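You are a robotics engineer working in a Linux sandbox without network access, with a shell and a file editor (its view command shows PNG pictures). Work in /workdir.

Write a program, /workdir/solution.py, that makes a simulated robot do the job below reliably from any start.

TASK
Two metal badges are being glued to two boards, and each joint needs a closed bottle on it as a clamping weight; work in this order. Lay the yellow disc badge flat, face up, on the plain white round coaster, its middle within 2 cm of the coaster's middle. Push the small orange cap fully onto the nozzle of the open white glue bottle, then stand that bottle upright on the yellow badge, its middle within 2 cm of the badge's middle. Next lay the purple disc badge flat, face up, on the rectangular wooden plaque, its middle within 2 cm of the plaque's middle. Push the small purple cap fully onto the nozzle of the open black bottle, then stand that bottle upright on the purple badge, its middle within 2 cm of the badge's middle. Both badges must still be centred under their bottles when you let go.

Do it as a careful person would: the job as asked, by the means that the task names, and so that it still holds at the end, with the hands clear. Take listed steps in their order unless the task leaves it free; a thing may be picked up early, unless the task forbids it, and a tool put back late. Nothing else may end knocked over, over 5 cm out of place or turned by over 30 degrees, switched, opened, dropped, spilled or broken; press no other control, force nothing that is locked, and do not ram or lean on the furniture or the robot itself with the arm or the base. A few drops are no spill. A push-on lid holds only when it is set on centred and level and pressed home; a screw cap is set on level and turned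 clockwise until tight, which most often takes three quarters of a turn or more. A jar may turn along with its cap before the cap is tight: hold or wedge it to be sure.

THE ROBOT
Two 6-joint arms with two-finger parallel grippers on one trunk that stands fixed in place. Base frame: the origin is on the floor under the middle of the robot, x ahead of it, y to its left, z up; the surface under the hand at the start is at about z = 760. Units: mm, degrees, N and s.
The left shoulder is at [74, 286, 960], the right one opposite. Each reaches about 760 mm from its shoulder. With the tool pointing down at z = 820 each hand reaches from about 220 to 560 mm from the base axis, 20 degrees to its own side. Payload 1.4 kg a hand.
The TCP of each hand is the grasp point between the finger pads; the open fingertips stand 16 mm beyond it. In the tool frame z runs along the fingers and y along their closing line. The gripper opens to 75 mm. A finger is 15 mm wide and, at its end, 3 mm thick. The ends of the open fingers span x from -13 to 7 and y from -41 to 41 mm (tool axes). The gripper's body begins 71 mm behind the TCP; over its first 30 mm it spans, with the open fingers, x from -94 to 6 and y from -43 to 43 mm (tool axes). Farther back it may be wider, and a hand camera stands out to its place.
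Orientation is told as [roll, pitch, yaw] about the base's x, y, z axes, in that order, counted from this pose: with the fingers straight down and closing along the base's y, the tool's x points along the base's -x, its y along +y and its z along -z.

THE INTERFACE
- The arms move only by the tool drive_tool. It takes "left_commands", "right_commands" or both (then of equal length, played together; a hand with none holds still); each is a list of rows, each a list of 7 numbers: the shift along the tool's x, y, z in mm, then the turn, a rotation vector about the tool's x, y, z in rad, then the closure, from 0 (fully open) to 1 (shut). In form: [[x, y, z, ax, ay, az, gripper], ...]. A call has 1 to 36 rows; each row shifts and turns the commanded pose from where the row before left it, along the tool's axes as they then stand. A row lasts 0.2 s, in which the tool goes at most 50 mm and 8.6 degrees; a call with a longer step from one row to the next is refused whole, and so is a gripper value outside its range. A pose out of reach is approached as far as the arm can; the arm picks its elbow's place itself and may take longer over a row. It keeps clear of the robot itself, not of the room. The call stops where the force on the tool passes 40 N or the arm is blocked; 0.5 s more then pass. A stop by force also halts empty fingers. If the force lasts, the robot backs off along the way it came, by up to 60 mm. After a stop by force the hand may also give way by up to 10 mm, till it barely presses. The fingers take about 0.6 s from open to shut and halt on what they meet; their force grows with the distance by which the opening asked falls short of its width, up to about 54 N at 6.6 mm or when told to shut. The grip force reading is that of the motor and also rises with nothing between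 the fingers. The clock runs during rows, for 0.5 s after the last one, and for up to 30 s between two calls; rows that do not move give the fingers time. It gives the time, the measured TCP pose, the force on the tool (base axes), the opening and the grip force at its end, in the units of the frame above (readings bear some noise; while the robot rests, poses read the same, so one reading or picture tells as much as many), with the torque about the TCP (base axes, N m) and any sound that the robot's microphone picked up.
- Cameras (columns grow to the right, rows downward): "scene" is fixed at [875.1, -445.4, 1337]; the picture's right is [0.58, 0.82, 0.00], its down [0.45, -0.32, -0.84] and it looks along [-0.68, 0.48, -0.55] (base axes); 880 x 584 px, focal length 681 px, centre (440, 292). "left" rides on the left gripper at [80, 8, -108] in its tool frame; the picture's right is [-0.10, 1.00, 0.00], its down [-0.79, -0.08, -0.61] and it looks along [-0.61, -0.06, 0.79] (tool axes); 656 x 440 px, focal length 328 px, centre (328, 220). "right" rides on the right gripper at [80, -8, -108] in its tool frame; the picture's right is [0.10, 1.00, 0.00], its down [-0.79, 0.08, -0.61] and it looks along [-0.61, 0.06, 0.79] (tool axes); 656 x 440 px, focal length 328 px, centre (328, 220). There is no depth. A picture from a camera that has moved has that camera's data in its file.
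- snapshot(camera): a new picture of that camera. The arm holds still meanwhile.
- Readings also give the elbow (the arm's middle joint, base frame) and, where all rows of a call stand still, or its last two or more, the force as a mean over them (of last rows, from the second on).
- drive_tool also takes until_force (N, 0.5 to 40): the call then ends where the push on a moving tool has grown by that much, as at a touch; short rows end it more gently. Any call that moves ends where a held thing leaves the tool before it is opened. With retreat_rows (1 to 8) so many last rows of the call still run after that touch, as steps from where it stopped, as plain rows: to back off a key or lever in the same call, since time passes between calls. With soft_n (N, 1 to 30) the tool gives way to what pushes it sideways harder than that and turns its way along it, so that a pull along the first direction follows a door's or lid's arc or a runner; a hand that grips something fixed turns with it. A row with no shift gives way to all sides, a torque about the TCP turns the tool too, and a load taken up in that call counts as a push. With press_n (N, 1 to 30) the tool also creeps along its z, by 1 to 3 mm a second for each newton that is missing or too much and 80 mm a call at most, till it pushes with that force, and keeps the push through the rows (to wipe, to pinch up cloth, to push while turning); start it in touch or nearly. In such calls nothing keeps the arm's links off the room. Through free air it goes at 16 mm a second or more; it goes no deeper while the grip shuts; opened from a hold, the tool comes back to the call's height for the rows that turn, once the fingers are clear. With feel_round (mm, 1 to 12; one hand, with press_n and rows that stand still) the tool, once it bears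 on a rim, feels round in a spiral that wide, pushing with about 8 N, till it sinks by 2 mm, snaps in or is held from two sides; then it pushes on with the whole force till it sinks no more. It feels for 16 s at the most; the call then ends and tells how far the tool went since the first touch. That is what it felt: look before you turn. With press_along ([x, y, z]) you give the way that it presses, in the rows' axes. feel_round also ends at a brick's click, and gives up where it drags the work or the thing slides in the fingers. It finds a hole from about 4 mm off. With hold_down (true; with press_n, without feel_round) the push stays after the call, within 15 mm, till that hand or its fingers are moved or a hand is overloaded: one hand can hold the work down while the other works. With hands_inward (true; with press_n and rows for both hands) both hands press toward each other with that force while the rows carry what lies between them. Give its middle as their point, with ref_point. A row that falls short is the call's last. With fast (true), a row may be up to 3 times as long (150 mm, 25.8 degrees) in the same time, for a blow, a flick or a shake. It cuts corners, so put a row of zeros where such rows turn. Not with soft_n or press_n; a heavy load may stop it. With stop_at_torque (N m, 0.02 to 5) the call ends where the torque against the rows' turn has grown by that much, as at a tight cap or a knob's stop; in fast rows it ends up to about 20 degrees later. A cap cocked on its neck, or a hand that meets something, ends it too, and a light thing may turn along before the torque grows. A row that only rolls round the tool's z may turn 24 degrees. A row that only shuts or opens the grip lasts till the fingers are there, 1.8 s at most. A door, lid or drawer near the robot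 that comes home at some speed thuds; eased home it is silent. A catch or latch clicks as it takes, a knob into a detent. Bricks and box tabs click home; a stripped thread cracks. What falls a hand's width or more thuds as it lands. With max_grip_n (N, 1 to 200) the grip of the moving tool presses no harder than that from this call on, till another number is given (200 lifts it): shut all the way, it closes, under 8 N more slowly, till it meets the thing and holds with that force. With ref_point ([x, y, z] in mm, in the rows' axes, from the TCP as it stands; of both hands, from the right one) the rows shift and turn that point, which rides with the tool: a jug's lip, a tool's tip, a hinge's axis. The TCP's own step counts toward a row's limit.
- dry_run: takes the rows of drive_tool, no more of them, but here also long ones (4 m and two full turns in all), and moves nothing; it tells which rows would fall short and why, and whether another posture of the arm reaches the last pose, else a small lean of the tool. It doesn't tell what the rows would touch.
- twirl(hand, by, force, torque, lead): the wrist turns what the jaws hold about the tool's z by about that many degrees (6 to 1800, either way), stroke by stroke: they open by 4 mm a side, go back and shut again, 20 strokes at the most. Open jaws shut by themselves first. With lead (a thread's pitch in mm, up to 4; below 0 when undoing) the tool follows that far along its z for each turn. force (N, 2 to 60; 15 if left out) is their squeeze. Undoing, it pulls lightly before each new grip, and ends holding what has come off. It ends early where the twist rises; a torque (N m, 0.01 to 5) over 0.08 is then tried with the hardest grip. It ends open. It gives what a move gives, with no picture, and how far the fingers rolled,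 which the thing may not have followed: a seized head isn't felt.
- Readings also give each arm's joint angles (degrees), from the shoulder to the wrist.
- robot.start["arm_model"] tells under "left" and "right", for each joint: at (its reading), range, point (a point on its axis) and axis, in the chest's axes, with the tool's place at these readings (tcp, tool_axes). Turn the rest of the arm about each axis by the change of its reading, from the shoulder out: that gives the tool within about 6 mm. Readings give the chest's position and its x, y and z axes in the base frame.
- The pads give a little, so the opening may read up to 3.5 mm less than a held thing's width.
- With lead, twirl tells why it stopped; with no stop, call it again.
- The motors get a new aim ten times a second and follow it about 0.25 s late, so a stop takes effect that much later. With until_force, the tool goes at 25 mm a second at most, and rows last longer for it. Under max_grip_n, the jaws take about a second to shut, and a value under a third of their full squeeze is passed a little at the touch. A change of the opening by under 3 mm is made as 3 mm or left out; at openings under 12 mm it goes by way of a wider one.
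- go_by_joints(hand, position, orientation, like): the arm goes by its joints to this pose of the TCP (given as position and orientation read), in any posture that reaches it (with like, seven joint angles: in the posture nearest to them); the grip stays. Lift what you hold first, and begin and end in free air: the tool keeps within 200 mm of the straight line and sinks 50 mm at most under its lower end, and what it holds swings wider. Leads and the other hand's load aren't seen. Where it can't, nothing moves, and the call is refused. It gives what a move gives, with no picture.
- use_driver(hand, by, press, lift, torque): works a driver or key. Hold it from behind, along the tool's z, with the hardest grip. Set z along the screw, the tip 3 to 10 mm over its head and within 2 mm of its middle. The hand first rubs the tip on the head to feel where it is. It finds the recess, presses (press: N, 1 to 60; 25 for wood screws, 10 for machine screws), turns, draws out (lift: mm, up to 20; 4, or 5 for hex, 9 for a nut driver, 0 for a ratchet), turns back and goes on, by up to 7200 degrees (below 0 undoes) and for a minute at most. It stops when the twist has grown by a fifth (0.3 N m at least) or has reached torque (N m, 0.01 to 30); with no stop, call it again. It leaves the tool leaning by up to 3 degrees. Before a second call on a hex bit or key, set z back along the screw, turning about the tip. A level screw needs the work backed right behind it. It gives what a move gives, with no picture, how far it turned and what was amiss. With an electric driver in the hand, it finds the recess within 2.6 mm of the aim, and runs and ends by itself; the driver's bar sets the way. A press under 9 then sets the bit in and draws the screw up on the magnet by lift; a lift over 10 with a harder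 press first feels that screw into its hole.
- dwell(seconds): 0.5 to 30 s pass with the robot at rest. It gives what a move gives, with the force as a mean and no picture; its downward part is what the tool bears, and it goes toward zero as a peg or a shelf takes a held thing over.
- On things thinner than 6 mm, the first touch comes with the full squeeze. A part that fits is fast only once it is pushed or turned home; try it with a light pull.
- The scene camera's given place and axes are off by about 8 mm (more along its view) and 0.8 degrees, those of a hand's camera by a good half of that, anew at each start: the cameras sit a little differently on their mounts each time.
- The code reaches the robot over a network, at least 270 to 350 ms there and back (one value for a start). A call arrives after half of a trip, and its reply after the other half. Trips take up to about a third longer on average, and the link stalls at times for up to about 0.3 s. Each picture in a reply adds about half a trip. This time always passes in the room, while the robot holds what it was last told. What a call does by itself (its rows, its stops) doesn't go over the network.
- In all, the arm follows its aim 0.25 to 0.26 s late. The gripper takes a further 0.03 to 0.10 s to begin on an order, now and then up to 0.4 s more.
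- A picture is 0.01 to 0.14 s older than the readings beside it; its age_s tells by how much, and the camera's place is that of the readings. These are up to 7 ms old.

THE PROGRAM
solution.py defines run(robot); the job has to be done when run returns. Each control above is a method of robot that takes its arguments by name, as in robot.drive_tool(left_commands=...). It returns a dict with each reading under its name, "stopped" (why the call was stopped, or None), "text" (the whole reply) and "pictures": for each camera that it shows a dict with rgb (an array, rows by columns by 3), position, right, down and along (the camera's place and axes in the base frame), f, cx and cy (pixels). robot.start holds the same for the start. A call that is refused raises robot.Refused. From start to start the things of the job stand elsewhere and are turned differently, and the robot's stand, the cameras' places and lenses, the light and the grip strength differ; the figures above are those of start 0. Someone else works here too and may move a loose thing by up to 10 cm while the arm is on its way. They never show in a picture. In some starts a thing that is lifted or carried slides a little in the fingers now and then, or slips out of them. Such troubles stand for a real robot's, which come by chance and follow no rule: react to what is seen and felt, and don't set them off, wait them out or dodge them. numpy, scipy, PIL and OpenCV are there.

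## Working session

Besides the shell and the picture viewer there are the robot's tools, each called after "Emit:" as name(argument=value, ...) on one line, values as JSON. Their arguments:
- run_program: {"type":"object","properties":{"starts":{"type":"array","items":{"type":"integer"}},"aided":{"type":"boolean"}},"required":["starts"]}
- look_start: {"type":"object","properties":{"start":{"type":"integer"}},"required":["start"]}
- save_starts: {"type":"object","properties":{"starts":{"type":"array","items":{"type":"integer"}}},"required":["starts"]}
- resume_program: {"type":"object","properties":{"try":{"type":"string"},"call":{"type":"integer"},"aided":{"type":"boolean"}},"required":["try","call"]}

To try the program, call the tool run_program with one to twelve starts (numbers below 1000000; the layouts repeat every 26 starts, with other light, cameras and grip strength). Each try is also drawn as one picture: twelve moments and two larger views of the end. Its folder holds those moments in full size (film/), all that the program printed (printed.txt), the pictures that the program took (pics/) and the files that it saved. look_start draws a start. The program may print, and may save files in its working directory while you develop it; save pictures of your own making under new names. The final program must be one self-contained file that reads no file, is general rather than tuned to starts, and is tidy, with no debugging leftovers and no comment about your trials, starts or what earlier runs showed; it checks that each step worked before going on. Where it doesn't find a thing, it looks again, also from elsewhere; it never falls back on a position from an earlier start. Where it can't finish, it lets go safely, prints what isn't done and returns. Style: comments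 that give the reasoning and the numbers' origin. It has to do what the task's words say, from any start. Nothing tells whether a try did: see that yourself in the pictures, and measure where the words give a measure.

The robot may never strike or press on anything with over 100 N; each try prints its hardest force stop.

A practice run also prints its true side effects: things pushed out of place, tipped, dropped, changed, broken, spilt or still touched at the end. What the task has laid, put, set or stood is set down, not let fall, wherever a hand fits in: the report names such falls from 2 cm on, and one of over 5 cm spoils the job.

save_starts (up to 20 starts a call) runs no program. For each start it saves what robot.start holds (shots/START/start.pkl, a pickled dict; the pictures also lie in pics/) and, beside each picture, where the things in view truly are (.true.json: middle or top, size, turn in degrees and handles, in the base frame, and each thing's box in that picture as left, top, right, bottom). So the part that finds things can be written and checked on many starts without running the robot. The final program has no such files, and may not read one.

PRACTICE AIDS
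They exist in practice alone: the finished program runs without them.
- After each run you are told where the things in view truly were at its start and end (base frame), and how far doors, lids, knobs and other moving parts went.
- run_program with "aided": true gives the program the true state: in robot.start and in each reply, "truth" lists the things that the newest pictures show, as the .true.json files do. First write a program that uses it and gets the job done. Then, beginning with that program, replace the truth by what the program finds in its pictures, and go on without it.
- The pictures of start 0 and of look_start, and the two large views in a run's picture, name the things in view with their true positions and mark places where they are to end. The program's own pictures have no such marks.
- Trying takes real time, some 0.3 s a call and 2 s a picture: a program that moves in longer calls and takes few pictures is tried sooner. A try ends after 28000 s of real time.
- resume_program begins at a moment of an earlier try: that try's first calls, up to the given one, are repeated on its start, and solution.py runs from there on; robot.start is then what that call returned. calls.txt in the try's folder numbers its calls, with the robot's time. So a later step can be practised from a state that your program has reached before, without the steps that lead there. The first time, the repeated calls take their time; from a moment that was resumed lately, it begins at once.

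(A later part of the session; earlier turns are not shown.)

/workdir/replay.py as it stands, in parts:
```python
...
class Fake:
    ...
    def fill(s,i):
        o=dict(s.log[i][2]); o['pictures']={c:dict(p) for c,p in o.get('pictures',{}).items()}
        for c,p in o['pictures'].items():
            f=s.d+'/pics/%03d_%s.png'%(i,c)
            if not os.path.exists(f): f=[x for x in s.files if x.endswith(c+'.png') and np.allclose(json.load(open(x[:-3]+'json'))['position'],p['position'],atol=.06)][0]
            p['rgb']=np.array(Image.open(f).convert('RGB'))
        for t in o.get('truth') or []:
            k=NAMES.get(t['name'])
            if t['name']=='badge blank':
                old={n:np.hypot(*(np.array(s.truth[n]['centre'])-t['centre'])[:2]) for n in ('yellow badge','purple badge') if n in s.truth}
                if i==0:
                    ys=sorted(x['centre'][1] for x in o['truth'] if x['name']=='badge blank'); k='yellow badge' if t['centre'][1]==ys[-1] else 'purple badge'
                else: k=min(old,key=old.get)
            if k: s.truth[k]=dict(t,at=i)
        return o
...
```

```bash
cd /workdir && python3 - <<'E'
import re
s=open('replay.py').read()
old=s[s.index("            f=s.d+'/pics/%03d_%s.png'%(i,c)"):s.index("            p['rgb']=")]
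new="""            k=sum(c in e[2].get('pictures',{}) for e in s.log[:i])
            f=[x for x in s.files if x.endswith('_'+c+'.png')][k]
"""
s=s.replace(old,new); open('replay.py','w').write(s)
E
python3 replay.py 8 2>&1 | cut -c1-260 | head -130
```

```text
  0 LOOK scene  err [ 0.2  1.   1.8 -0.4  0.1 -0. ] wbe[-0.6  0.2] bbe[ 0.3 -0.8] ocp[ 0.9 -0.4] pcp[ 0.5 -0.3] ybe[ 0.1 -0. ] pbe[ 0.6 -0.5] cr[ 0.2 -0.2] pe[ 0.4 -0.5] 
  0 LOOK left  err [-0.5 -0.3  0.1 -0.8 -0.   0.3] bbe[ 0.3 -0.3] ocp[ 0.1 -0.3] pcp[-0.1 -0.3] ybe[-0.1 -0. ] pbe[ 0.  -0.4] cr[-0.  -0.1] pe[-0.1 -0.4] 
  0 LOOK right  err [ 2.7 -2.6 -1.1 -2.8 -0.3 -0.3] wbe[-1.4  1.2](0.72) ocp[-1.5  1.2] pcp[-1.7  1. ] ybe[-1.9  0.6] pbe[-1.6  1.2] cr[-2.   0.6] pe[-2.1  1. ] 
  1 r t5 n10 park/travel/move tcp [ 286.5 -405.5 1020.4] miss [ 0.1 -0.1  0.4] [ 0.1 -0.1 -0.3] F [-1.7  2.4 -2.7] w 75.0
  2 l t6 n1 take/fingers tcp [ 295.   151.1 1014.8] went [0.1 0.1 0. ] F [0.1 0.  0.2] w 70.0
  3 l t8 n7 take/travel/move tcp [347.6 174.3 822.2] miss [-0.2 -0.8  0.6] [ 0.2 -0.  -0.3] F [-0.2 -1.4  1.9] w 70.0
  4 LOOK left take/see err [-3.2  0.2 -0.4 -0.8 -0.   0.4] MOVED ['white bottle'] wbe[-8.7 -0.2] ocp[-0.8  0.3] pcp[-1.8  0.1] ybe[-2.8 -0.4] pbe[0.2 1.3] cr[-2.7  0.7] 
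  5 l t11 n4 take/move tcp [356.  171.2 780.4] miss [-0.   1.1 -0.2] [-0.  -0.2  0.1] F [-4.5  1.4  1.6] w 70.0
  6 LOOK left take/see err [-3.4  0.8  0.4 -0.7 -0.1  0.5] ocp[-0.8  0.6] pcp[-1.8  0.2] ybe[-2.8 -0.3] cr[-2.3  0.8] 
  7 l t12 n1 take/settle/move tcp [353.5 170.9 780.5] miss [-2.5  0.7 -0.1] [ 0.1  0.5 -0.1] F [-3.3  1.5  1. ] w 70.0
  8 l t14 n2 take/settle/move tcp [360.5 169.3 780.6] miss [ 4.5 -0.9 -0.1] [-0.4 -0.8  0.2] F [-1.9  0.6  1.4] w 70.0
  9 l t15 n3 take/settle/move tcp [349.  174.3 777.5] miss [-7.   4.1 -3.1] [0.6 1.5 0.1] F [-2.6 -0.1  0.3] w 70.0
 10 l t17 n4 take/settle/move tcp [359.4 168.2 781.4] miss [ 3.4 -2.1  0.7] [-0.2 -0.7  0.1] F [ 1.5  0.8 -2.4] w 70.0
 11 l t19 n4 take/lower/move tcp [357.9 170.6 776.9] miss [1.9 0.4 1.8] [-0.3 -0.5  0.3] F [-3.7 -0.4  2.8] w 70.0
 12 l t20 n2 take/relax tcp [358.2 170.7 777.3] went [0.3 0.1 0.4] F [ 0.2 -1.3  0.2] w 70.0
 13 l t24 n3 take/fingers tcp [358.7 171.3 777.5] went [0.5 0.6 0.2] F [ 0.2 -0.8 -0.2] w 37.0
 14 LOOK left take err [-3.9  0.8  0.7 -0.5 -0.   0.7] ocp[-0.8  1.2] pcp[-1.8  0.3] cr[-2.3  1.1] pe[-1.1  1.5]  HELD err [-4.   0.4 -1. ] tilt true 2 est 0.2 fit [-0.8 -0.1 -0.5 -0.7 -0.5  0.2] sup 1.00 seen 0.71
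 15 l t26 n5 take/move tcp [356.7 172.1 801.9] miss [-1.   1.  -0.6] [0.1 0.4 0.1] F [ 0.5 -0.2 -2.7] w 37.0
 16 LOOK left take err [-5.  -0.2 -0.3 -0.6 -0.   1. ] wbe[-8.5  0.6] ocp[-0.6  0.8] pcp[-2.3 -0.1] pbe[1.5 1.7] cr[-3.3  1.5] pe[-0.2  1.8]  HELD err [-4.7 -0.4 -1.3] tilt true 2 est 0.6 fit [-1.1 -0.3 -0.4 -0.2 -1.6  0. ] sup 0.79 seen 0.72
 17 l t29 n6 set_down/travel/move tcp [448.6 130.6 807.7] miss [ 1.1 -0.7  4.1] [-0.2 -0.4 -0. ] F [0.7 0.4 0.4] w 37.0
 18 LOOK left set_down/see err [-2.7  4.1  0.5 -0.5  0.2  0.9] cr[-2.  2.] pe[0.6 3.2]  HELD err [-3.5  2.7 -0.4] tilt true 2 est 0.1 fit [-1.3 -0.3  0.7 -0.5 -0.3  0.1] sup 0.82 seen 0.73
 19 l t32 n5 set_down/settle/move tcp [448.7 133.5 786.8] miss [-0.1  1.6 -0.7] [-0.1 -0.1  0.4] F [-0.8  1.2  1.4] w 37.0
 20 l t33 n1 set_down/settle/move tcp [448.1 131.6 787.1] miss [-0.6 -0.2 -0.4] [ 0.3  0.4 -0.1] F [-0.7  0.9  1.9] w 37.0
 21 LOOK left set_down err [-2.1  5.4  0.1 -0.6  0.2  0.8] cr[-1.7  1.8] pe[0.6 2.9]  HELD err [-2.4  1.7 -0.7] tilt true 2 est 0.4 fit [-1.1 -0.1  0.2 -0.7 -0.3  0.2] sup 1.00 seen 0.73
 22 l t34 n1 set_down/settle/move tcp [449.7 131.9 784.8] miss [ 0.6  0.3 -0.7] [-0.1 -0.2 -0.1] F [ 2.8  0.3 -0.2] w 37.0
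 23 l t36 n2 set_down/lower/move tcp [449.4 132.2 781.8] miss [0.3 0.5 1.7] [-0.1 -0.3  0.3] F [ 1.7 -0.5  0.8] w 37.0
 24 l t37 n2 set_down/let_go/relax tcp [449.2 132.7 782. ] went [-0.2  0.6  0.2] F [ 0.6  0.6 -0.6] w 37.0
 25 l t39 n1 set_down/let_go/fingers tcp [449.4 133.2 781.9] went [ 0.2  0.5 -0.1] F [-0.8  0.2  0. ] w 54.0
 26 l t41 n5 set_down/let_go/move tcp [440.1 135.  825.2] miss [ 0.5 -0.2 -1.7] [ 0.4  0.4 -0.1] F [ 3.6 -0.2 -2.2] w 54.0
 27 LOOK left set_down err [-2.1  4.7 -0.  -0.4  0.2  0.8] ybe[-1.5  2.3] cr[-1.6  1.9] pe[0.1 3. ] 
 28 l t44 n1 take/fingers tcp [439.8 134.3 826. ] went [0.3 0.1 0.8] F [ 2.8 -0.6 -1.7] w 45.2
 29 l t46 n7 take/travel/move tcp [344.2   1.  835.8] miss [1.9 0.4 2.3] [-0.3 -0.4  0.2] F [-3.7  5.2 -0.9] w 45.2
 30 LOOK left take/see err [ 1.9  5.9 -3.6 -0.2  0.3  0.8] ocp[0.1 3.1] pcp[-0.8  2.2] pbe[1.5 4.4] pe[-0.4  4.6] 
 31 l t49 n4 take/move tcp [348.5  -7.1 786.5] miss [-0.5 -1.4  2.9] [-0.2 -0.4 -0.1] F [-0.8  2.2  1.1] w 45.2
 32 LOOK left take/see err [ 2.3  6.6 -2.7 -0.2  0.4  0.7] ocp[-0.1  3.1] pcp[-1.   2.3] 
 33 l t50 n1 take/settle/move tcp [349.5  -5.2 782.6] miss [ 0.7  0.5 -0.9] [0.1 0.  0.3] F [ 1.  -0.6  0.2] w 45.2
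 34 l t52 n2 take/settle/move tcp [345.6  -4.1 781.2] miss [-3.1  1.6 -2.4] [ 0.6  0.4 -0.3] F [ 4.3 -4.1 -0.9] w 45.2
 35 l t53 n2 take/settle/move tcp [347.7  -4.5 781.5] miss [-1.1  1.2 -2.1] [0.2 0.2 0.2] F [-1.4  1.9 -1.3] w 45.2
 36 l t54 n1 take/settle/move tcp [347.3  -5.7 783.2] miss [-1.4  0.1 -0.3] [ 0.3  0.2 -0.3] F [-1.8  0.7 -1.4] w 45.2
 37 l t55 n1 take/relax tcp [346.8  -5.8 783. ] went [-0.5 -0.1 -0.2] F [-0.2  0.8  0. ] w 45.2
 38 l t57 n3 take/fingers tcp [346.   -5.9 782.8] went [-0.8 -0.1 -0.3] F [ 1.3 -1.1 -0.3] w 15.2
 39 LOOK left take err [ 2.4  6.1 -3.4 -0.1  0.5  0.7] pcp[-0.6  1.7] pbe[1.4 4.8] pe[-0.7  4.8]  HELD err [ 0.2  2.2 -1.6] tilt true 1 est 0.3 fit [-0.9  0.1  0.1 -0.  -0.2  0. ] sup 1.00 seen 0.32
 40 l t60 n4 take/move tcp [345.   -5.3 804.4] miss [-0.9  1.1 -2.5] [ 0.1  0.1 -0. ] F [-0.4  1.1 -1.9] w 15.2
 41 LOOK left take err [ 2.4  5.9 -4.6 -0.1  0.4  0.6] pcp[-0.8  1.7] pbe[1.2 5. ] pe[-1.1  4.6]  HELD err [ 0.7  2.8 -2.1] tilt true 1 est 0.4 fit [-0.9  0.   0.2 -0.  -0.3  0. ] sup 1.00 seen 0.32
 42 l t65 n20 push_on/travel/move tcp [439.  250.8 955.7] miss [-1.6 -2.1  3.9] [ 0.  -0.7 -0. ] F [-4.3  0.2 -3.1] w 15.2
 43 LOOK left push_on/see err [-4.9  3.2 -0.  -0.9 -0.5  0.4] wbe[-4.1  4.1] ybe[-2.3  4.8] cr[-2.4  4.3] pe[-1.   4.8]  HELD err [-5.4  4.1 -0.4] tilt true 1 est 1.2 fit [-0.6  0.   0.  -0.  -0.1  0. ] sup 1.00 seen 0.32
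 44 l t68 n4 push_on/settle/move tcp [441.4 253.1 935.6] miss [-1.  -1.4 -1.2] [0.1 0.3 0.2] F [-3.6 -0.3  0.3] w 15.2
 45 l t69 n2 push_on/settle/move tcp [444.5 254.5 938.1] miss [2.  0.  1.3] [-0.2 -0.4  0.3] F [-2.9  0.5 -2.7] w 15.2
 46 l t70 n2 push_on/settle/move tcp [443.1 254.3 937.7] miss [ 0.6 -0.2  0.9] [ 0.4 -0.1 -0.4] F [2.  0.5 0.8] w 15.2
 47 LOOK left push_on/see err [-4.1  5.5  0.2 -1.1 -0.4  0.6] wbe[-3.5  4. ] ybe[-2.2  4.5] cr[-2.3  4. ]  HELD err [-5.1  4.4 -0.4] tilt true 0 est 0.2 fit [-0.4  0.  -0.2 -0.  -0.1  0. ] sup 1.00 seen 0.32
 48 l t72 n2 push_on/settle/move tcp [443.4 254.5 929. ] miss [ 0.3  0.  -1.8] [-0.3 -0.2  0.1] F [2.5 0.  2.1] w 15.2
 49 l t74 n2 push_on/settle/move tcp [442.5 254.9 932.2] miss [-0.6  0.4  1.4] [-0.   0.1 -0. ] F [-3.8  1.1 -2. ] w 15.2
 50 l t75 n1 push_on/settle/move tcp [444.8 255.1 931.5] miss [1.7 0.6 0.7] [-0.1 -0.4  0.1] F [2.4 0.  1.9] w 15.0
 51 l t76 n1 push_on/settle/move tcp [441.4 254.7 930. ] miss [-1.7  0.3 -0.7] [0.  0.4 0.1] F [1.1 0.6 1.7] w 15.0
 52 LOOK left push_on err [-4.2  5.6  0.2 -1.1 -0.4  0.6] wbe[-3.5  4.2] ybe[-2.1  4.6] cr[-2.2  4. ]  HELD err [-4.7  4.6 -0.2] tilt true 1 est 0.4 fit [-0.6 -0.   0.1 -0.   0.   0. ] sup 1.00 seen 0.32
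 53 l t78 n2 push_on/move tcp [444.1 255.1 924.6] miss [ 1.   0.5 -1.1] [-0.   0.  -0.2] F [ 0.1 -0.4  0.1] w 15.0
 54 l t79 n1 push_on/move tcp [444.1 254.7 920.6] miss [ 1.   0.1 -1.2] [ 0.  -0.2 -0.2] F [8.  0.9 1.7] w 15.0
 55 l t80 n2 push_on/move tcp [442.9 254.9 916.2] miss [-0.2  0.3 -1.6] [-0.   0.1  0.1] F [ 1.8 -0.3  1.8] w 15.0
 56 l t81 n1 push_on/move tcp [443.5 254.9 912.8] miss [ 0.3  0.3 -1. ] [-0.  -0.1 -0.2] F [ 4.9 -0.1  2.1] w 15.0
 57 l t82 n1 push_on/move tcp [443.2 254.7 910.8] miss [ 0.   0.1 -0. ] [-0.  -0.1 -0.2] F [ 0.4 -0.1  2.9] w 15.0
 58 l t83 n1 push_on/move tcp [443.1 255.3 908.5] miss [-0.1  0.7  0.7] [-0.  -0.1 -0.1] F [0.3 0.9 2.1] w 15.0
 59 l t84 n1 push_on/move tcp [442.5 254.7 905.6] miss [-0.7  0.1  0.8] [-0.  -0.  -0.2] F [1.2 0.5 1.2] w 15.0
 60 LOOK left push_on err [-4.   5.9  0.6 -1.1 -0.3  0.6] wbe[-3.4  4.1] ybe[-2.2  4.5] cr[-2.3  3.9]  HELD err [-4.3  4.3 -0.5] tilt true 0 est 0.1 fit [-0.6 -0.   0.  -0.  -0.1  0. ] sup 1.00 seen 0.32
 61 l t87 n5 push_on/press tcp [442.6 255.3 905.7] went [ 0.3  0.6 -0.2] F [-4.6  0.8  1.3] w 15.0
 62 l t89 n5 push_on/press tcp [442.5 255.3 905.2] went [-0.1 -0.  -0.5] F [-3.7  0.8  4.5] w 15.0
 63 l t91 n5 push_on/press tcp [442.5 255.3 904.7] went [ 0.  -0.  -0.5] F [1.  0.1 9.7] w 15.0
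 64 l t93 n5 push_on/press tcp [442.3 255.2 903.3] went [-0.2 -0.1 -1.4] F [-1.1  0.7 10.8] w 15.0 heard: snap
 66 l t95 n5 push_on/press tcp [442.1 255.3 902.8] went [-0.2  0.1 -0.5] F [-1.9  0.5 13.6] w 15.0
 67 l t97 n5 push_on/press tcp [442.  255.2 902.7] went [-0.1 -0.1 -0.1] F [-2.3  1.  16.6] w 15.0
 68 l t99 n5 push_on/press tcp [441.8 255.4 902.1] went [-0.2  0.2 -0.6] F [-1.8  0.3 21.1] w 15.0
 69 l t101 n5 push_on/press tcp [439.9 254.9 900.2] went [-1.9 -0.4 -1.8] F [ 0.2  0.6 24.8] w 15.0
 70 l t103 n6 push_on/press tcp [438.9 255.1 896.2] went [-1.   0.2 -4.1] F [-1.7  0.7 27.6] w 15.0
 72 l t107 n11 push_on/press tcp [441.9 255.2 902.6] went [2.9 0.  6.4] F [-2.5  0.8 17.2] w 15.0
 73 l t110 n12 push_on/press tcp [442.6 255.1 904.7] went [ 0.7 -0.1  2.1] F [-0.6  0.3  0.3] w 15.0
 74 l t111 n1 push_on/relax tcp [442.5 255.1 904.8] went [-0.1 -0.   0.1] F [-3.3  0.6 -1.5] w 15.0
 75 l t112 n1 push_on/fingers tcp [442.6 255.  904.7] went [ 0.1 -0.1 -0.1] F [-3.4  1.  -0.7] w 35.0
 76 l t114 n5 push_on/move tcp [433.4 257.5 951.6] miss [ 0.7  1.3 -3.1] [0.1 0.6 0.1] F [-3.   0.5 -3.9] w 35.0
 77 LOOK left push_on err [-4.3  4.8 -0.  -1.  -0.2  0.5] wbe[-3.1  4.3] ybe[-2.   4.8] cr[-2.1  4.3] pe[-0.6  4.4] 
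 78 l t116 n1 take/fingers tcp [432.6 256.1 952.6] went [ 0.1 -0.   0.4] F [ 2.5 -0.5 -0.5] w 75.0
 79 l t119 n9 take/travel/move tcp [375.2 262.7 873.2] miss [ 1.  -0.3  1.5] [-0.2 -0.7 -0.1] F [ 0.1 -0.9  0.6] w 75.0
 80 LOOK left take/see err [-4.1  3.6  1.1 -0.8 -0.2 -0.1] wbe[-2.5  4.1] ybe[-1.9  4.7](0.84) cr[-1.7  4. ] pe[-0.1  4. ] 
 81 l t122 n5 take/move tcp [438.9 255.3 847.6] miss [-0.6  0.2  0.9] [-0.1  0.1 -0.1] F [-3.6  0.   0.9] w 75.0
 82 LOOK left take/see err [-4.   4.6  1.  -0.9 -0.1 -0.1] wbe[-2.6  4.1] ybe[-1.8  4.6] cr[-1.7  4. ] 
 83 l t124 n1 take/settle/move tcp [440.1 255.2 846.6] miss [ 0.7  0.1 -0. ] [ 0.1 -0.1 -0.1] F [-4.   1.6 -0.1] w 75.0
 84 l t125 n1 take/relax tcp [440.3 255.  846.8] went [ 0.2 -0.2  0.2] F [ 2.3 -0.2  0.1] w 75.0
 85 l t128 n3 take/fingers tcp [440.3 255.3 846.7] went [-0.   0.3 -0.1] F [ 1.5 -0.2  0.6] w 47.2
 86 LOOK left take err [-3.9  4.9  0.9 -0.8 -0.1 -0.1] ybe[-1.8  4.6] cr[-1.7  4. ]  HELD err [-2.6  4.7  0.4] tilt true 0 est 0.1 fit [-0.3 -0.3  0.3  0.2 -0.9 -0.1] sup 0.91 seen 0.68
 87 l t130 n5 take/move tcp [431.8 256.3 863.3] miss [-8.5  0.8 -8.9] [ 0.3  2.2 -0.1] F [ 1.1  0.2 -5. ] w 47.2
 88 LOOK left take err [-4.   5.2  0.5 -0.8 -0.  -0. ] ybe[-1.7  4.6] cr[-1.6  4. ]  HELD err [-3.1  4.9  0.6] tilt true 2 est 2.3 fit [-0.4 -0.3  0.4  0.2 -1.  -0.1] sup 0.87 seen 0.68
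 89 l t133 n8 set_down/travel/move tcp [441.  138.6 881.9] miss [-1.6  1.2  3.2] [-0.3 -0.3  0.3] F [-2.8  0.7 -1.7] w 47.2
 90 LOOK left set_down/see err [-2.7  5.5  0.1 -0.2  0.2  0.4] ybe[-1.1  4.1] pe[0.1 4.2]  HELD err [-1.7  3.7  0.9] tilt true 0 est 0.2 fit [-0.1 -0.3  0.3  0.2 -0.7 -0.1] sup 0.91 seen 0.68
 91 l t136 n4 set_down/settle/move tcp [443.1 137.3 861.8] miss [-0.2  0.3 -1. ] [0.1 0.2 0.2] F [-0.4 -0.9  2.2] w 47.2
 92 LOOK left set_down err [-2.7  4.4  0.  -0.2  0.2  0.2] cr[-1.3  3.6] pe[0.  4.3]  HELD err [-1.9  3.7  0.2] tilt true 0 est 0.2 fit [-0.3 -0.3  0.3  0.2 -0.9 -0.1] sup 0.88 seen 0.68
 93 l t137 n1 set_down/settle/move tcp [443.5 136.1 861.2] miss [ 0.2 -0.7  0.5] [ 0.2  0.1 -0.4] F [ 1.3 -1.  -0.4] w 47.2
 94 l t139 n2 set_down/lower/move tcp [443.1 136.7 856.6] miss [-0.2 -0.   1.4] [-0.  -0.   0.2] F [-1.7  0.6  2.5] w 47.2
 95 l t140 n2 set_down/let_go/relax tcp [443.7 136.  857.2] went [ 0.6 -0.8  0.6] F [-0.5  0.7 -1.8] w 47.2
 96 l t141 n1 set_down/let_go/fingers tcp [446.7 135.3 858.1] went [ 2.9 -0.6  0.9] F [-0.1 -0.5 -0.5] w 64.2
 97 l t142 n1 set_down/let_go/fingers tcp [447.4 134.9 858.8] went [ 0.7 -0.5  0.7] F [-2.2  1.2 -0.8] w 75.0
 98 l t144 n6 set_down/let_go/move tcp [394.7 156.6 886.8] miss [ 7.2 -3.7  3. ] [-0.8 -1.5 -0.1] F [ 4.5 -0.9 -1.5] w 75.0
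 99 LOOK left set_down err [-2.2  4.3  0.5 -0.4  0.2  0.1] wbe[-1.   3.1] bbe[1.5 4.8] pcp[-0.2  1.8] cr[-0.6  3. ] pe[0.4 2.8] 
100 l t148 n10 park/travel/move tcp [ 284.7  405.2 1021.1] miss [-1.8 -0.6  1.1] [ 0.1 -0.2  0.3] F [-1.9 -2.4 -3.4] w 75.0
101 r t150 n1 take/fingers tcp [ 291.7 -408.5 1022. ] went [ 2.2 -1.5  1.2] F [-1.2  0.6 -1.1] w 70.0
102 r t153 n11 take/travel/move tcp [ 342.6 -118.5  822.1] miss [1.4 0.5 0.4] [ 0.3 -0.5  0.2] F [-4.6 -4.2 -0.1] w 70.0
103 LOOK right take/see err [ 4.3 -2.5 -1.7 -2.3  0.4 -0.4] bbe[1.1 4.9] pcp[-0.1  2.3] pbe[1.7 3.5] pe[0.3 3.6] 
104 r t155 n4 take/move tcp [ 348.3 -117.7  779.7] miss [-2.2 -0.7 -1. ] [-0.4  0.5  0.1] F [-5.1 -1.2  2.5] w 70.0
105 LOOK right take/see err [ 2.6 -1.1 -1.2 -2.2  0.6 -0.1] pcp[-0.5  1.8] pbe[0.8 3. ] 
106 r t157 n2 take/settle/move tcp [ 349.6 -117.7  780.1] miss [ 0.  -0.3 -0.6] [ 0.   0.  -0.2] F [ 4.1  3.  -2.6] w 70.0
107 r t159 n2 take/lower/move tcp [ 349.7 -116.8  776.8] miss [0.1 0.6 1.6] [ 0.  -0.2  0.3] F [-2.3 -2.4  3.3] w 70.0
108 r t160 n2 take/relax tcp [ 350.5 -117.   777.6] went [ 0.8 -0.2  0.9] F [0.4 0.4 1.7] w 70.0
109 r t164 n3 take/fingers tcp [ 350.5 -116.7  777.7] went [0.  0.3 0.1] F [-0.8 -0.4  0.1] w 37.0
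110 LOOK right take err [ 3.5 -1.5 -1.6 -2.2  0.4 -0.2] pcp[-0.3  2.2] cr[-1.   2.7]  HELD err [ 1.9  3.8 -0.3] tilt true 0 est 0.2 fit [ 0.   0.  -0.   0.1 -0.3 -0. ] sup 1.00 seen 0.72
111 r t166 n4 take/move tcp [ 351.2 -117.8  801.4] miss [-0.5 -0.5 -1.1] [-0.3  0.4  0.2] F [-0.1  0.1 -2.6] w 37.0
112 LOOK right take err [ 1.8 -1.7 -2.  -2.3  0.1 -0.5] bbe[0.5 3.9] pcp[-0.7  2.3] cr[-0.9  2.7]  HELD err [-0.   3.2  0.2] tilt true 1 est 0.6 fit [-0.  -0.  -0.1  0.  -0.6 -0. ] sup 1.00 seen 0.71
113 r t169 n7 set_down/travel/move tcp [450.2 -65.8 819.6] miss [0.7 1.4 5.8] [ 0.2 -0.8  0.3] F [-4.5 -2.8  0.1] w 37.0
114 LOOK right set_down/see err [-0.3 -0.4 -2.2 -2.2  0.4 -0.3] wbe[-1.9  2.3] cr[-1.4  2.4] pe[-1.3  2.5]  HELD err [-1.   2.7 -0.4] tilt true 0 est 0.7 fit [-0.2 -0.   0.6  0.1 -0.  -0. ] sup 1.00 seen 0.72
115 r t171 n3 set_down/settle/move tcp [449.2 -67.4 797.7] miss [ 0.6  0.1 -0.1] [ 0.  -0.4  0.2] F [-2.5 -0.4  2. ] w 37.0
116 LOOK right set_down err [-0.3 -0.2 -2.  -2.2  0.5 -0.3] cr[-1.5  2.1] pe[-1.6  2.5]  HELD err [-0.3  2.8 -0.4] tilt true 0 est 0.3 fit [-0.2  0.1  0.5 -0.  -0.5  0. ] sup 1.00 seen 0.72
117 r t173 n1 set_down/settle/move tcp [447.5 -67.2 795.3] miss [-0.8  0.4 -0.5] [-0.   0.  -0.1] F [0.4 0.2 1.6] w 37.0
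118 r t174 n1 set_down/lower/move tcp [448.6 -67.7 791.1] miss [ 0.3 -0.1  0.9] [-0.1 -0.1  0.4] F [0.3 2.3 3.2] w 37.0
119 r t175 n1 set_down/lower/move tcp [448.3 -67.2 790.9] miss [-0.   0.4  2.6] [ 0.  -0.   0.2] F [-5.3 -3.3  2.6] w 37.0
120 r t176 n2 set_down/let_go/relax tcp [448.4 -66.9 791.5] went [0.1 0.3 0.6] F [-3.7 -2.3  1.5] w 37.0
121 r t178 n1 set_down/let_go/fingers tcp [448.3 -66.8 791.6] went [-0.1  0.1  0.1] F [-2.3 -0.9  0.1] w 54.0
122 r t179 n5 set_down/let_go/move tcp [438.2 -72.5 831.5] miss [-1.5 -0.6 -5.1] [-0.6  0.9  0.1] F [ 1.4  0.6 -2.9] w 54.0
123 LOOK right set_down err [-0.2 -1.5 -2.6 -2.3  0.6 -0.5] pcp[-1.3  2.1] pbe[-1.1  2.5] cr[-1.7  2.1] pe[-1.6  2.7] 
124 r t182 n1 take/fingers tcp [438.4 -73.2 831.8] went [-0.2  0.5  1.1] F [ 2.2  1.2 -1.9] w 45.0
125 r t184 n6 take/travel/move tcp [341.5  65.4 840.6] miss [2.6 1.5 6.8] [ 0.9 -0.9 -0. ] F [-1.5 -2.8  1.6] w 45.0
126 LOOK right take/see err [ 3.4 -6.  -3.8 -2.5 -0.1 -0.5] pcp[-2.  1.] pbe[-2.2  1.6] cr[-2.5  1.1] pe[-2.6  1.8] 
127 r t187 n5 take/move tcp [346.4  72.  785.4] miss [0.5 2.8 1.6] [ 0.2 -0.2  0.3] F [1.2 2.8 0.4] w 45.0
128 LOOK right take/see err [ 3.5 -6.3 -4.  -2.5 -0.4 -0.5] pcp[-2.1  0.9] cr[-2.6  0.9] 
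129 r t189 n1 take/settle/move tcp [345.9  69.5 783.5] miss [ 0.1  0.4 -0.2] [-0.  -0.1 -0. ] F [ 1.6  1.8 -0.5] w 45.0
```

```bash
cd /workdir && python3 replay.py 8 2>&1 | cut -c1-260 | tail -n +131; python3 - <<'E'
import pickle
L=pickle.load(open('/workdir/runs/008_start4/log.pkl','rb'))
print(L[64][2].keys()); print(L[64][2]['text'][:1500])
E
```

```text
130 r t190 n1 take/relax tcp [345.4  69.7 783.3] went [-0.5  0.2 -0.3] F [-0.4 -1.   0.6] w 45.0
131 r t192 n3 take/fingers tcp [344.9  68.7 783.3] went [-0.4 -1.   0. ] F [-0.8 -1.1  0.1] w 15.2
132 LOOK right take err [ 3.4 -6.3 -3.9 -2.5 -0.4 -0.5]   HELD err [-2.1  1.2 -0.6] tilt true 0 est 0.1 fit [-0.6  0.2  0.3  0.  -0.3 -0. ] sup 1.00 seen 0.34
133 r t195 n4 take/move tcp [344.   67.1 802.7] miss [-1.1 -1.8 -5.6] [-0.8  0.6  0.1] F [ 0.5  1.  -2.7] w 15.2
134 LOOK right take err [ 3.2 -6.  -3.8 -2.5 -0.4 -0.5]   HELD err [-0.6 -0.2 -0.3] tilt true 1 est 1.0 fit [-0.2  0.   0.  -0.   0.   0. ] sup 1.00 seen 0.33
135 r t200 n21 push_on/travel/move tcp [ 443.6 -208.9  951.8] miss [-1.2 -0.3 -0.5] [-0.1 -0.2  0.1] F [-1.8 -0.4 -2. ] w 15.2
136 LOOK right push_on/see err [-3.3 -0.  -1.1 -1.9  1.2 -0.6] bbe[-2.8  1.1] pbe[-3.   0.5] cr[-3.4  0.2] pe[-3.5  0.8]  HELD err [-3.9  0.7  0.1] tilt true 0 est 0.2 fit [-0.8  0.1  0.7 -0.  -0.2  0. ] sup 1.00 seen 0.34
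137 r t203 n4 push_on/settle/move tcp [ 445.4 -209.9  942.2] miss [ 1.7 -0.2  4.9] [ 0.3 -1.1 -0.1] F [-0.7  0.6  1.9] w 15.2
138 r t204 n2 push_on/settle/move tcp [ 442.5 -208.5  936.3] miss [-1.2  1.3 -1. ] [-0.2  0.6  0.4] F [ 0.7 -1.2 -0.1] w 15.2
139 r t205 n2 push_on/settle/move tcp [ 445.3 -209.   936.7] miss [ 1.6  0.8 -0.6] [0.2 0.1 0.1] F [ 1.3 -0.2  0.5] w 15.2
140 r t206 n1 push_on/settle/move tcp [ 443.7 -209.   936.3] miss [ 0.   0.7 -1. ] [0.1 0.1 0.1] F [5.1 0.6 0.9] w 15.2
141 LOOK right push_on/see err [-3.5 -0.4 -1.4 -1.9  1.3 -0.6] bbe[-2.7  1.1] pbe[-3.1  0.5] pe[-3.5  0.7]  HELD err [-3.7  0.9  0.3] tilt true 0 est 0.2 fit [-0.4  0.2  0.2 -0.  -0.1 -0. ] sup 0.88 seen 0.33
142 r t208 n2 push_on/settle/move tcp [ 444.4 -209.9  931.9] miss [ 0.7 -0.1  0.6] [-0.2 -0.5 -0.2] F [2.  0.2 1.3] w 15.2
143 r t210 n2 push_on/settle/move tcp [ 442.7 -209.1  932.7] miss [-1.   0.7  1.5] [0.4 0.1 0.3] F [-0.9 -0.4 -0.8] w 15.2
144 r t211 n2 push_on/settle/move tcp [ 444.3 -208.5  932.5] miss [0.6 1.3 1.2] [ 0.  -0.3  0.2] F [-0.6 -0.6  0.5] w 15.2
145 r t212 n2 push_on/settle/move tcp [ 442.9 -210.   931.8] miss [-0.8 -0.2  0.6] [ 0.1  0.  -0. ] F [1.3 0.2 1.3] w 15.2
146 LOOK right push_on err [-3.7  0.1 -0.9 -1.9  1.2 -0.6] bbe[-2.8  1. ] pbe[-3.1  0.4] pe[-3.5  0.6]  HELD err [-3.4  1.4  0.3] tilt true 0 est 0.1 fit [ 0.4  0.  -1.4 -0.   0.3  0. ] sup 0.80 seen 0.35
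147 r t214 n2 push_on/move tcp [ 443.7 -210.6  925.6] miss [ 0.  -0.7 -0.7] [-0.1 -0.3 -0.1] F [-6.7 -1.4 -1.5] w 15.2
148 r t215 n1 push_on/move tcp [ 444.1 -207.6  924.6] miss [0.5 2.2 2.4] [ 0.2 -0.5  0.1] F [4.3 0.2 2.1] w 15.2
149 r t216 n1 push_on/move tcp [ 444.4 -209.8  919.7] miss [0.8 0.1 1.5] [-0.2 -0.6 -0. ] F [ 0.7 -0.3  1.7] w 15.2
150 r t218 n1 push_on/move tcp [ 443.9 -208.8  917.5] miss [0.3 1.1 3.2] [-0.1 -0.7  0.1] F [ 3.9 -0.2  2.3] w 15.2
151 LOOK right push_on err [-3.4 -0.7 -0.9 -1.8  1.1 -0.6] bbe[-2.7  1.2] pbe[-3.1  0.4] pe[-3.5  0.7]  HELD err [-3.8  1.2 -0.4] tilt true 0 est 0.7 fit [-0.2  0.   0.  -0.  -0.5  0. ] sup 1.00 seen 0.33
152 r t220 n5 push_on/press tcp [ 440.3 -209.7  913. ] went [-4.2 -0.  -4.6] F [-2.  -0.4 -0.1] w 15.2
153 r t222 n6 push_on/press tcp [ 439.5 -211.1  907. ] went [-0.8 -1.5 -6. ] F [-1.1 -0.3  2.3] w 15.2
154 r t224 n6 push_on/press tcp [ 441.8 -209.7  905.7] went [ 2.3  1.4 -1.3] F [3.5 0.6 9.1] w 15.2
155 r t226 n5 push_on/press tcp [ 441.9 -209.5  903.9] went [ 0.1  0.2 -1.7] F [-1.  -0.6 10.9] w 15.2 heard: snap
157 r t229 n5 push_on/press tcp [ 441.3 -209.9  903.2] went [-0.7 -0.3 -0.7] F [-0.9 -0.6 14. ] w 15.2
158 r t230 n5 push_on/press tcp [ 441.5 -210.   902.5] went [ 0.2 -0.1 -0.7] F [-1.8 -0.5 16.8] w 15.2
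159 r t232 n6 push_on/press tcp [ 441.1 -210.6  901.8] went [-0.4 -0.6 -0.7] F [-2.5 -0.5 19.9] w 15.2
160 r t235 n6 push_on/press tcp [ 439.2 -210.1  899.7] went [-1.9  0.4 -2.1] F [-0.5 -0.7 24.8] w 15.2
161 r t237 n6 push_on/press tcp [ 437.9 -210.5  895.3] went [-1.3 -0.4 -4.4] F [ 2.2 -0.4 29.2] w 15.2
163 r t240 n12 push_on/press tcp [ 441.7 -210.   902.5] went [3.8 0.5 7.3] F [-0.6 -0.3 18. ] w 15.2
164 r t244 n13 push_on/press tcp [ 442.8 -209.9  905.6] went [1.1 0.1 3.1] F [-2.6 -0.6 -0. ] w 15.2
165 r t245 n1 push_on/relax tcp [ 442.6 -210.1  905.8] went [-0.2 -0.2  0.2] F [-3.7 -0.4 -2. ] w 15.2
166 r t247 n1 push_on/fingers tcp [ 442.7 -210.2  905.9] went [ 0.1 -0.1  0.1] F [-0.5  0.  -0.1] w 35.2
167 r t249 n5 push_on/move tcp [ 433.2 -212.1  954.8] miss [ 0.2  0.5 -1. ] [-0.1  0.5  0.1] F [ 3.2 -0.2 -1.6] w 35.2
168 LOOK right push_on err [-2.8 -1.6 -2.5 -1.7  1.1 -0.6] bbe[-2.8  1.1] pbe[-2.9  0.5] cr[-3.7  0.4] pe[-3.2  0.8] 
169 r t251 n1 take/fingers tcp [ 433.5 -212.   953.6] went [-0.4 -0.1  0.1] F [ 0.3 -0.3 -2.7] w 75.0
170 r t254 n7 take/travel/move tcp [ 376.1 -224.1  873.7] miss [0.1 1.4 2. ] [ 0.2 -0.8 -0.1] F [ 1.3 -0.2  2.7] w 75.0
171 LOOK right take/see err [-1.9 -0.9 -1.7 -1.6  1.6 -0.9] bbe[-2.6  1.1] pbe[-3.2 -0.1] pe[-3.3  0.8] 
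172 r t256 n5 take/move tcp [ 438.8 -209.6  847.1] miss [-0.7  1.1  0.5] [-0.  -0.2 -0.2] F [-4.  -0.5 -0.7] w 75.0
173 LOOK right take/see err [-2.8  0.3 -2.5 -1.6  1.7 -0.9] bbe[-2.9  1.2] pbe[-3.4 -0.4] pe[-3.5  0.6] 
174 r t258 n2 take/settle/move tcp [ 440.4 -211.   846.9] miss [ 1.2 -0.4  0.3] [-0.1 -0.2 -0.3] F [-0.1  0.5  2.7] w 75.0
175 r t259 n1 take/settle/move tcp [ 436.1 -210.7  845.3] miss [-3.1 -0.1 -1.4] [-0.4  0.6  0.2] F [ 2.1  1.4 -0.1] w 75.0
176 r t260 n2 take/settle/move tcp [ 439.9 -209.8  847.8] miss [0.7 0.8 1.1] [ 0.2 -0.   0. ] F [-3.9 -0.2 -0.2] w 75.0
177 r t262 n2 take/settle/move tcp [ 438.6 -211.1  845.7] miss [-0.6 -0.5 -1. ] [-0.1 -0.1  0.1] F [1.5 1.  0.1] w 75.0
178 r t263 n1 take/relax tcp [ 438.  -211.1  845.7] went [-0.6 -0.   0. ] F [ 1.4  1.9 -0.3] w 75.0
179 r t266 n3 take/fingers tcp [ 438.  -210.8  845.7] went [ 0.   0.3 -0. ] F [-0.   0.2  0.2] w 47.5
180 LOOK right take err [-2.8  0.4 -2.4 -1.8  1.5 -0.9] pbe[-3.3 -0.5](0.84) pe[-3.5  0.5]  HELD err [-2.7  1.5 -0.2] tilt true 0 est 0.2 fit [ 0.2 -0.1 -0.3  0.   0.6 -0. ] sup 0.90 seen 0.66
181 r t268 n5 take/move tcp [ 430. -212.  860.] miss [ -8.3  -1.4 -10.5] [-0.6  2.5  0. ] F [-2.  -0.6 -3.9] w 47.5
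182 LOOK right take err [-3.1 -0.6 -3.1 -1.8  1.5 -0.9] pbe[-3.3 -0.5] pe[-3.6  0.5]  HELD err [-2.7  1.5  0.1] tilt true 3 est 2.4 fit [ 0.3 -0.1 -0.2  0.   0.6 -0. ] sup 0.88 seen 0.66
183 r t272 n9 set_down/travel/move tcp [438.2 -77.7 891.6] miss [-0.5 -2.5  3.9] [ 0.2 -0.3 -0.2] F [-4.4 -3.3 -2.9] w 47.5
184 LOOK right set_down/see err [-2.7 -3.6 -4.4 -2.   0.7 -1. ] wbe[-4.2 -0.5] pbe[-3.3  0.3] cr[-3.6  0.1] pe[-3.7  0.6]  HELD err [-3.2  0.5 -0.5] tilt true 0 est 0.5 fit [ 0.1 -0.  -0.3  0.   0.4 -0. ] sup 0.90 seen 0.66
185 r t274 n5 set_down/settle/move tcp [438.8 -75.7 871.8] miss [ 0.1 -1.2  0.1] [ 0.  -0.1 -0. ] F [ 0.2 -1.   0.2] w 47.5
186 LOOK right set_down err [-1.4 -3.3 -4.1 -2.   0.8 -0.8] wbe[-5.1 -0.8] cr[-3.8  1.3] pe[-3.4  1.7]  HELD err [-3.2  2.1 -0.8] tilt true 1 est 0.0 fit [-0.1 -0.1 -0.2  0.   0.2 -0. ] sup 0.85 seen 0.66
187 r t276 n1 set_down/settle/move tcp [439.1 -73.2 870.6] miss [0.  0.3 0.9] [ 0.2 -0.   0.3] F [ 0.7 -0.6  0.3] w 47.5
188 r t277 n2 set_down/lower/move tcp [440.3 -72.5 864.9] miss [1.3 1.  0.8] [-0.  -0.1 -0.3] F [ 0.4 -1.1  0.6] w 47.2
189 r t278 n1 set_down/lower/move tcp [441.1 -72.3 864.9] miss [2.1 1.2 2.7] [ 0.  -0.3 -0. ] F [1.6 0.3 0.8] w 47.2
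190 r t279 n1 set_down/let_go/relax tcp [441.  -71.8 865.1] went [-0.1  0.5  0.2] F [-1.7 -2.3 -0.8] w 47.2
191 r t280 n1 set_down/let_go/fingers tcp [441.7 -71.7 865.4] went [0.7 0.1 0.3] F [-1.7 -1.3 -1.3] w 64.2
192 r t282 n1 set_down/let_go/fingers tcp [442.7 -70.9 866.3] went [1.  0.8 0.9] F [-0.1 -0.4 -0.6] w 75.0
193 r t284 n5 set_down/let_go/move tcp [ 392.8 -100.8  894.5] miss [6.  3.2 3.2] [ 0.5 -0.9 -0. ] F [ 4.3  1.1 -0.5] w 75.0
194 LOOK right set_down err [-0.8 -3.1 -2.5 -2.2  1.2 -0.9] wbe[-4.9 -0.7] bbe[-2.5  2.1] cr[-3.9  1.2] pe[-3.2  1.7] 
195 r t287 n11 park/travel/move tcp [ 285.6 -404.1 1021. ] miss [-0.8  1.4  1. ] [-0.4 -0.3 -0.1] F [-2.2  3.  -3.5] w 75.0
dict_keys(['stopped', 'text', 't', 'left_position', 'left_orientation', 'left_wrist_force', 'left_mean force', 'left_moment', 'left_gripper_width', 'left_gripper_force', 'left_joint angles', 'left_elbow', 'right_position', 'right_orientation', 'right_wrist_force', 'right_mean force', 'right_moment', 'right_gripper_width', 'right_gripper_force', 'right_joint angles', 'right_elbow', "left joints allow a turn about the tool's z of", 'chest position', 'chest axes', 'heard', 'truth', 'pictures'])
t: 92.7
left_position: [446.3, 249.3, 902.7]
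left_orientation: [1.0, -11.5, -8.0]
left_wrist_force: [-0.9, -0.2, 10.9]
left_mean force: [-1.1, 0.68, 10.77]
left_moment: [-0.1, -0.19, 0.03]
left_gripper_width: 15.0
left_gripper_force: 36.2
left_joint angles: [7.9, 26.4, 0.0, 88.6, 53.5, 91.0, -0.1]
left_elbow: [195.9, 281.1, 1196.1]
right_position: [289.6, -403.7, 1020.9]
right_orientation: [2.1, -17.0, -25.1]
right_wrist_force: [-0.5, 2.0, -0.2]
right_mean force: [-0.53, 0.58, -0.48]
right_moment: [0.01, 0.0, 0.0]
right_gripper_width: 75.0
right_gripper_force: 0.1
right_joint angles: [-25.7, -9.8, 0.0, 103.8, 69.0, 87.7, -0.7]
right_elbow: [37.1, -289.1, 1219.8]
left joints allow a turn about the tool's z of: [120.0, -120.0]
chest position: [-0.3, 0.1, 959.9]
chest axes: [[1.0, 0.0, 0.0002], [0.0, 1.0, 0.0001], [-0.0002, -0.0001, 1.0]]
heard: snap
```

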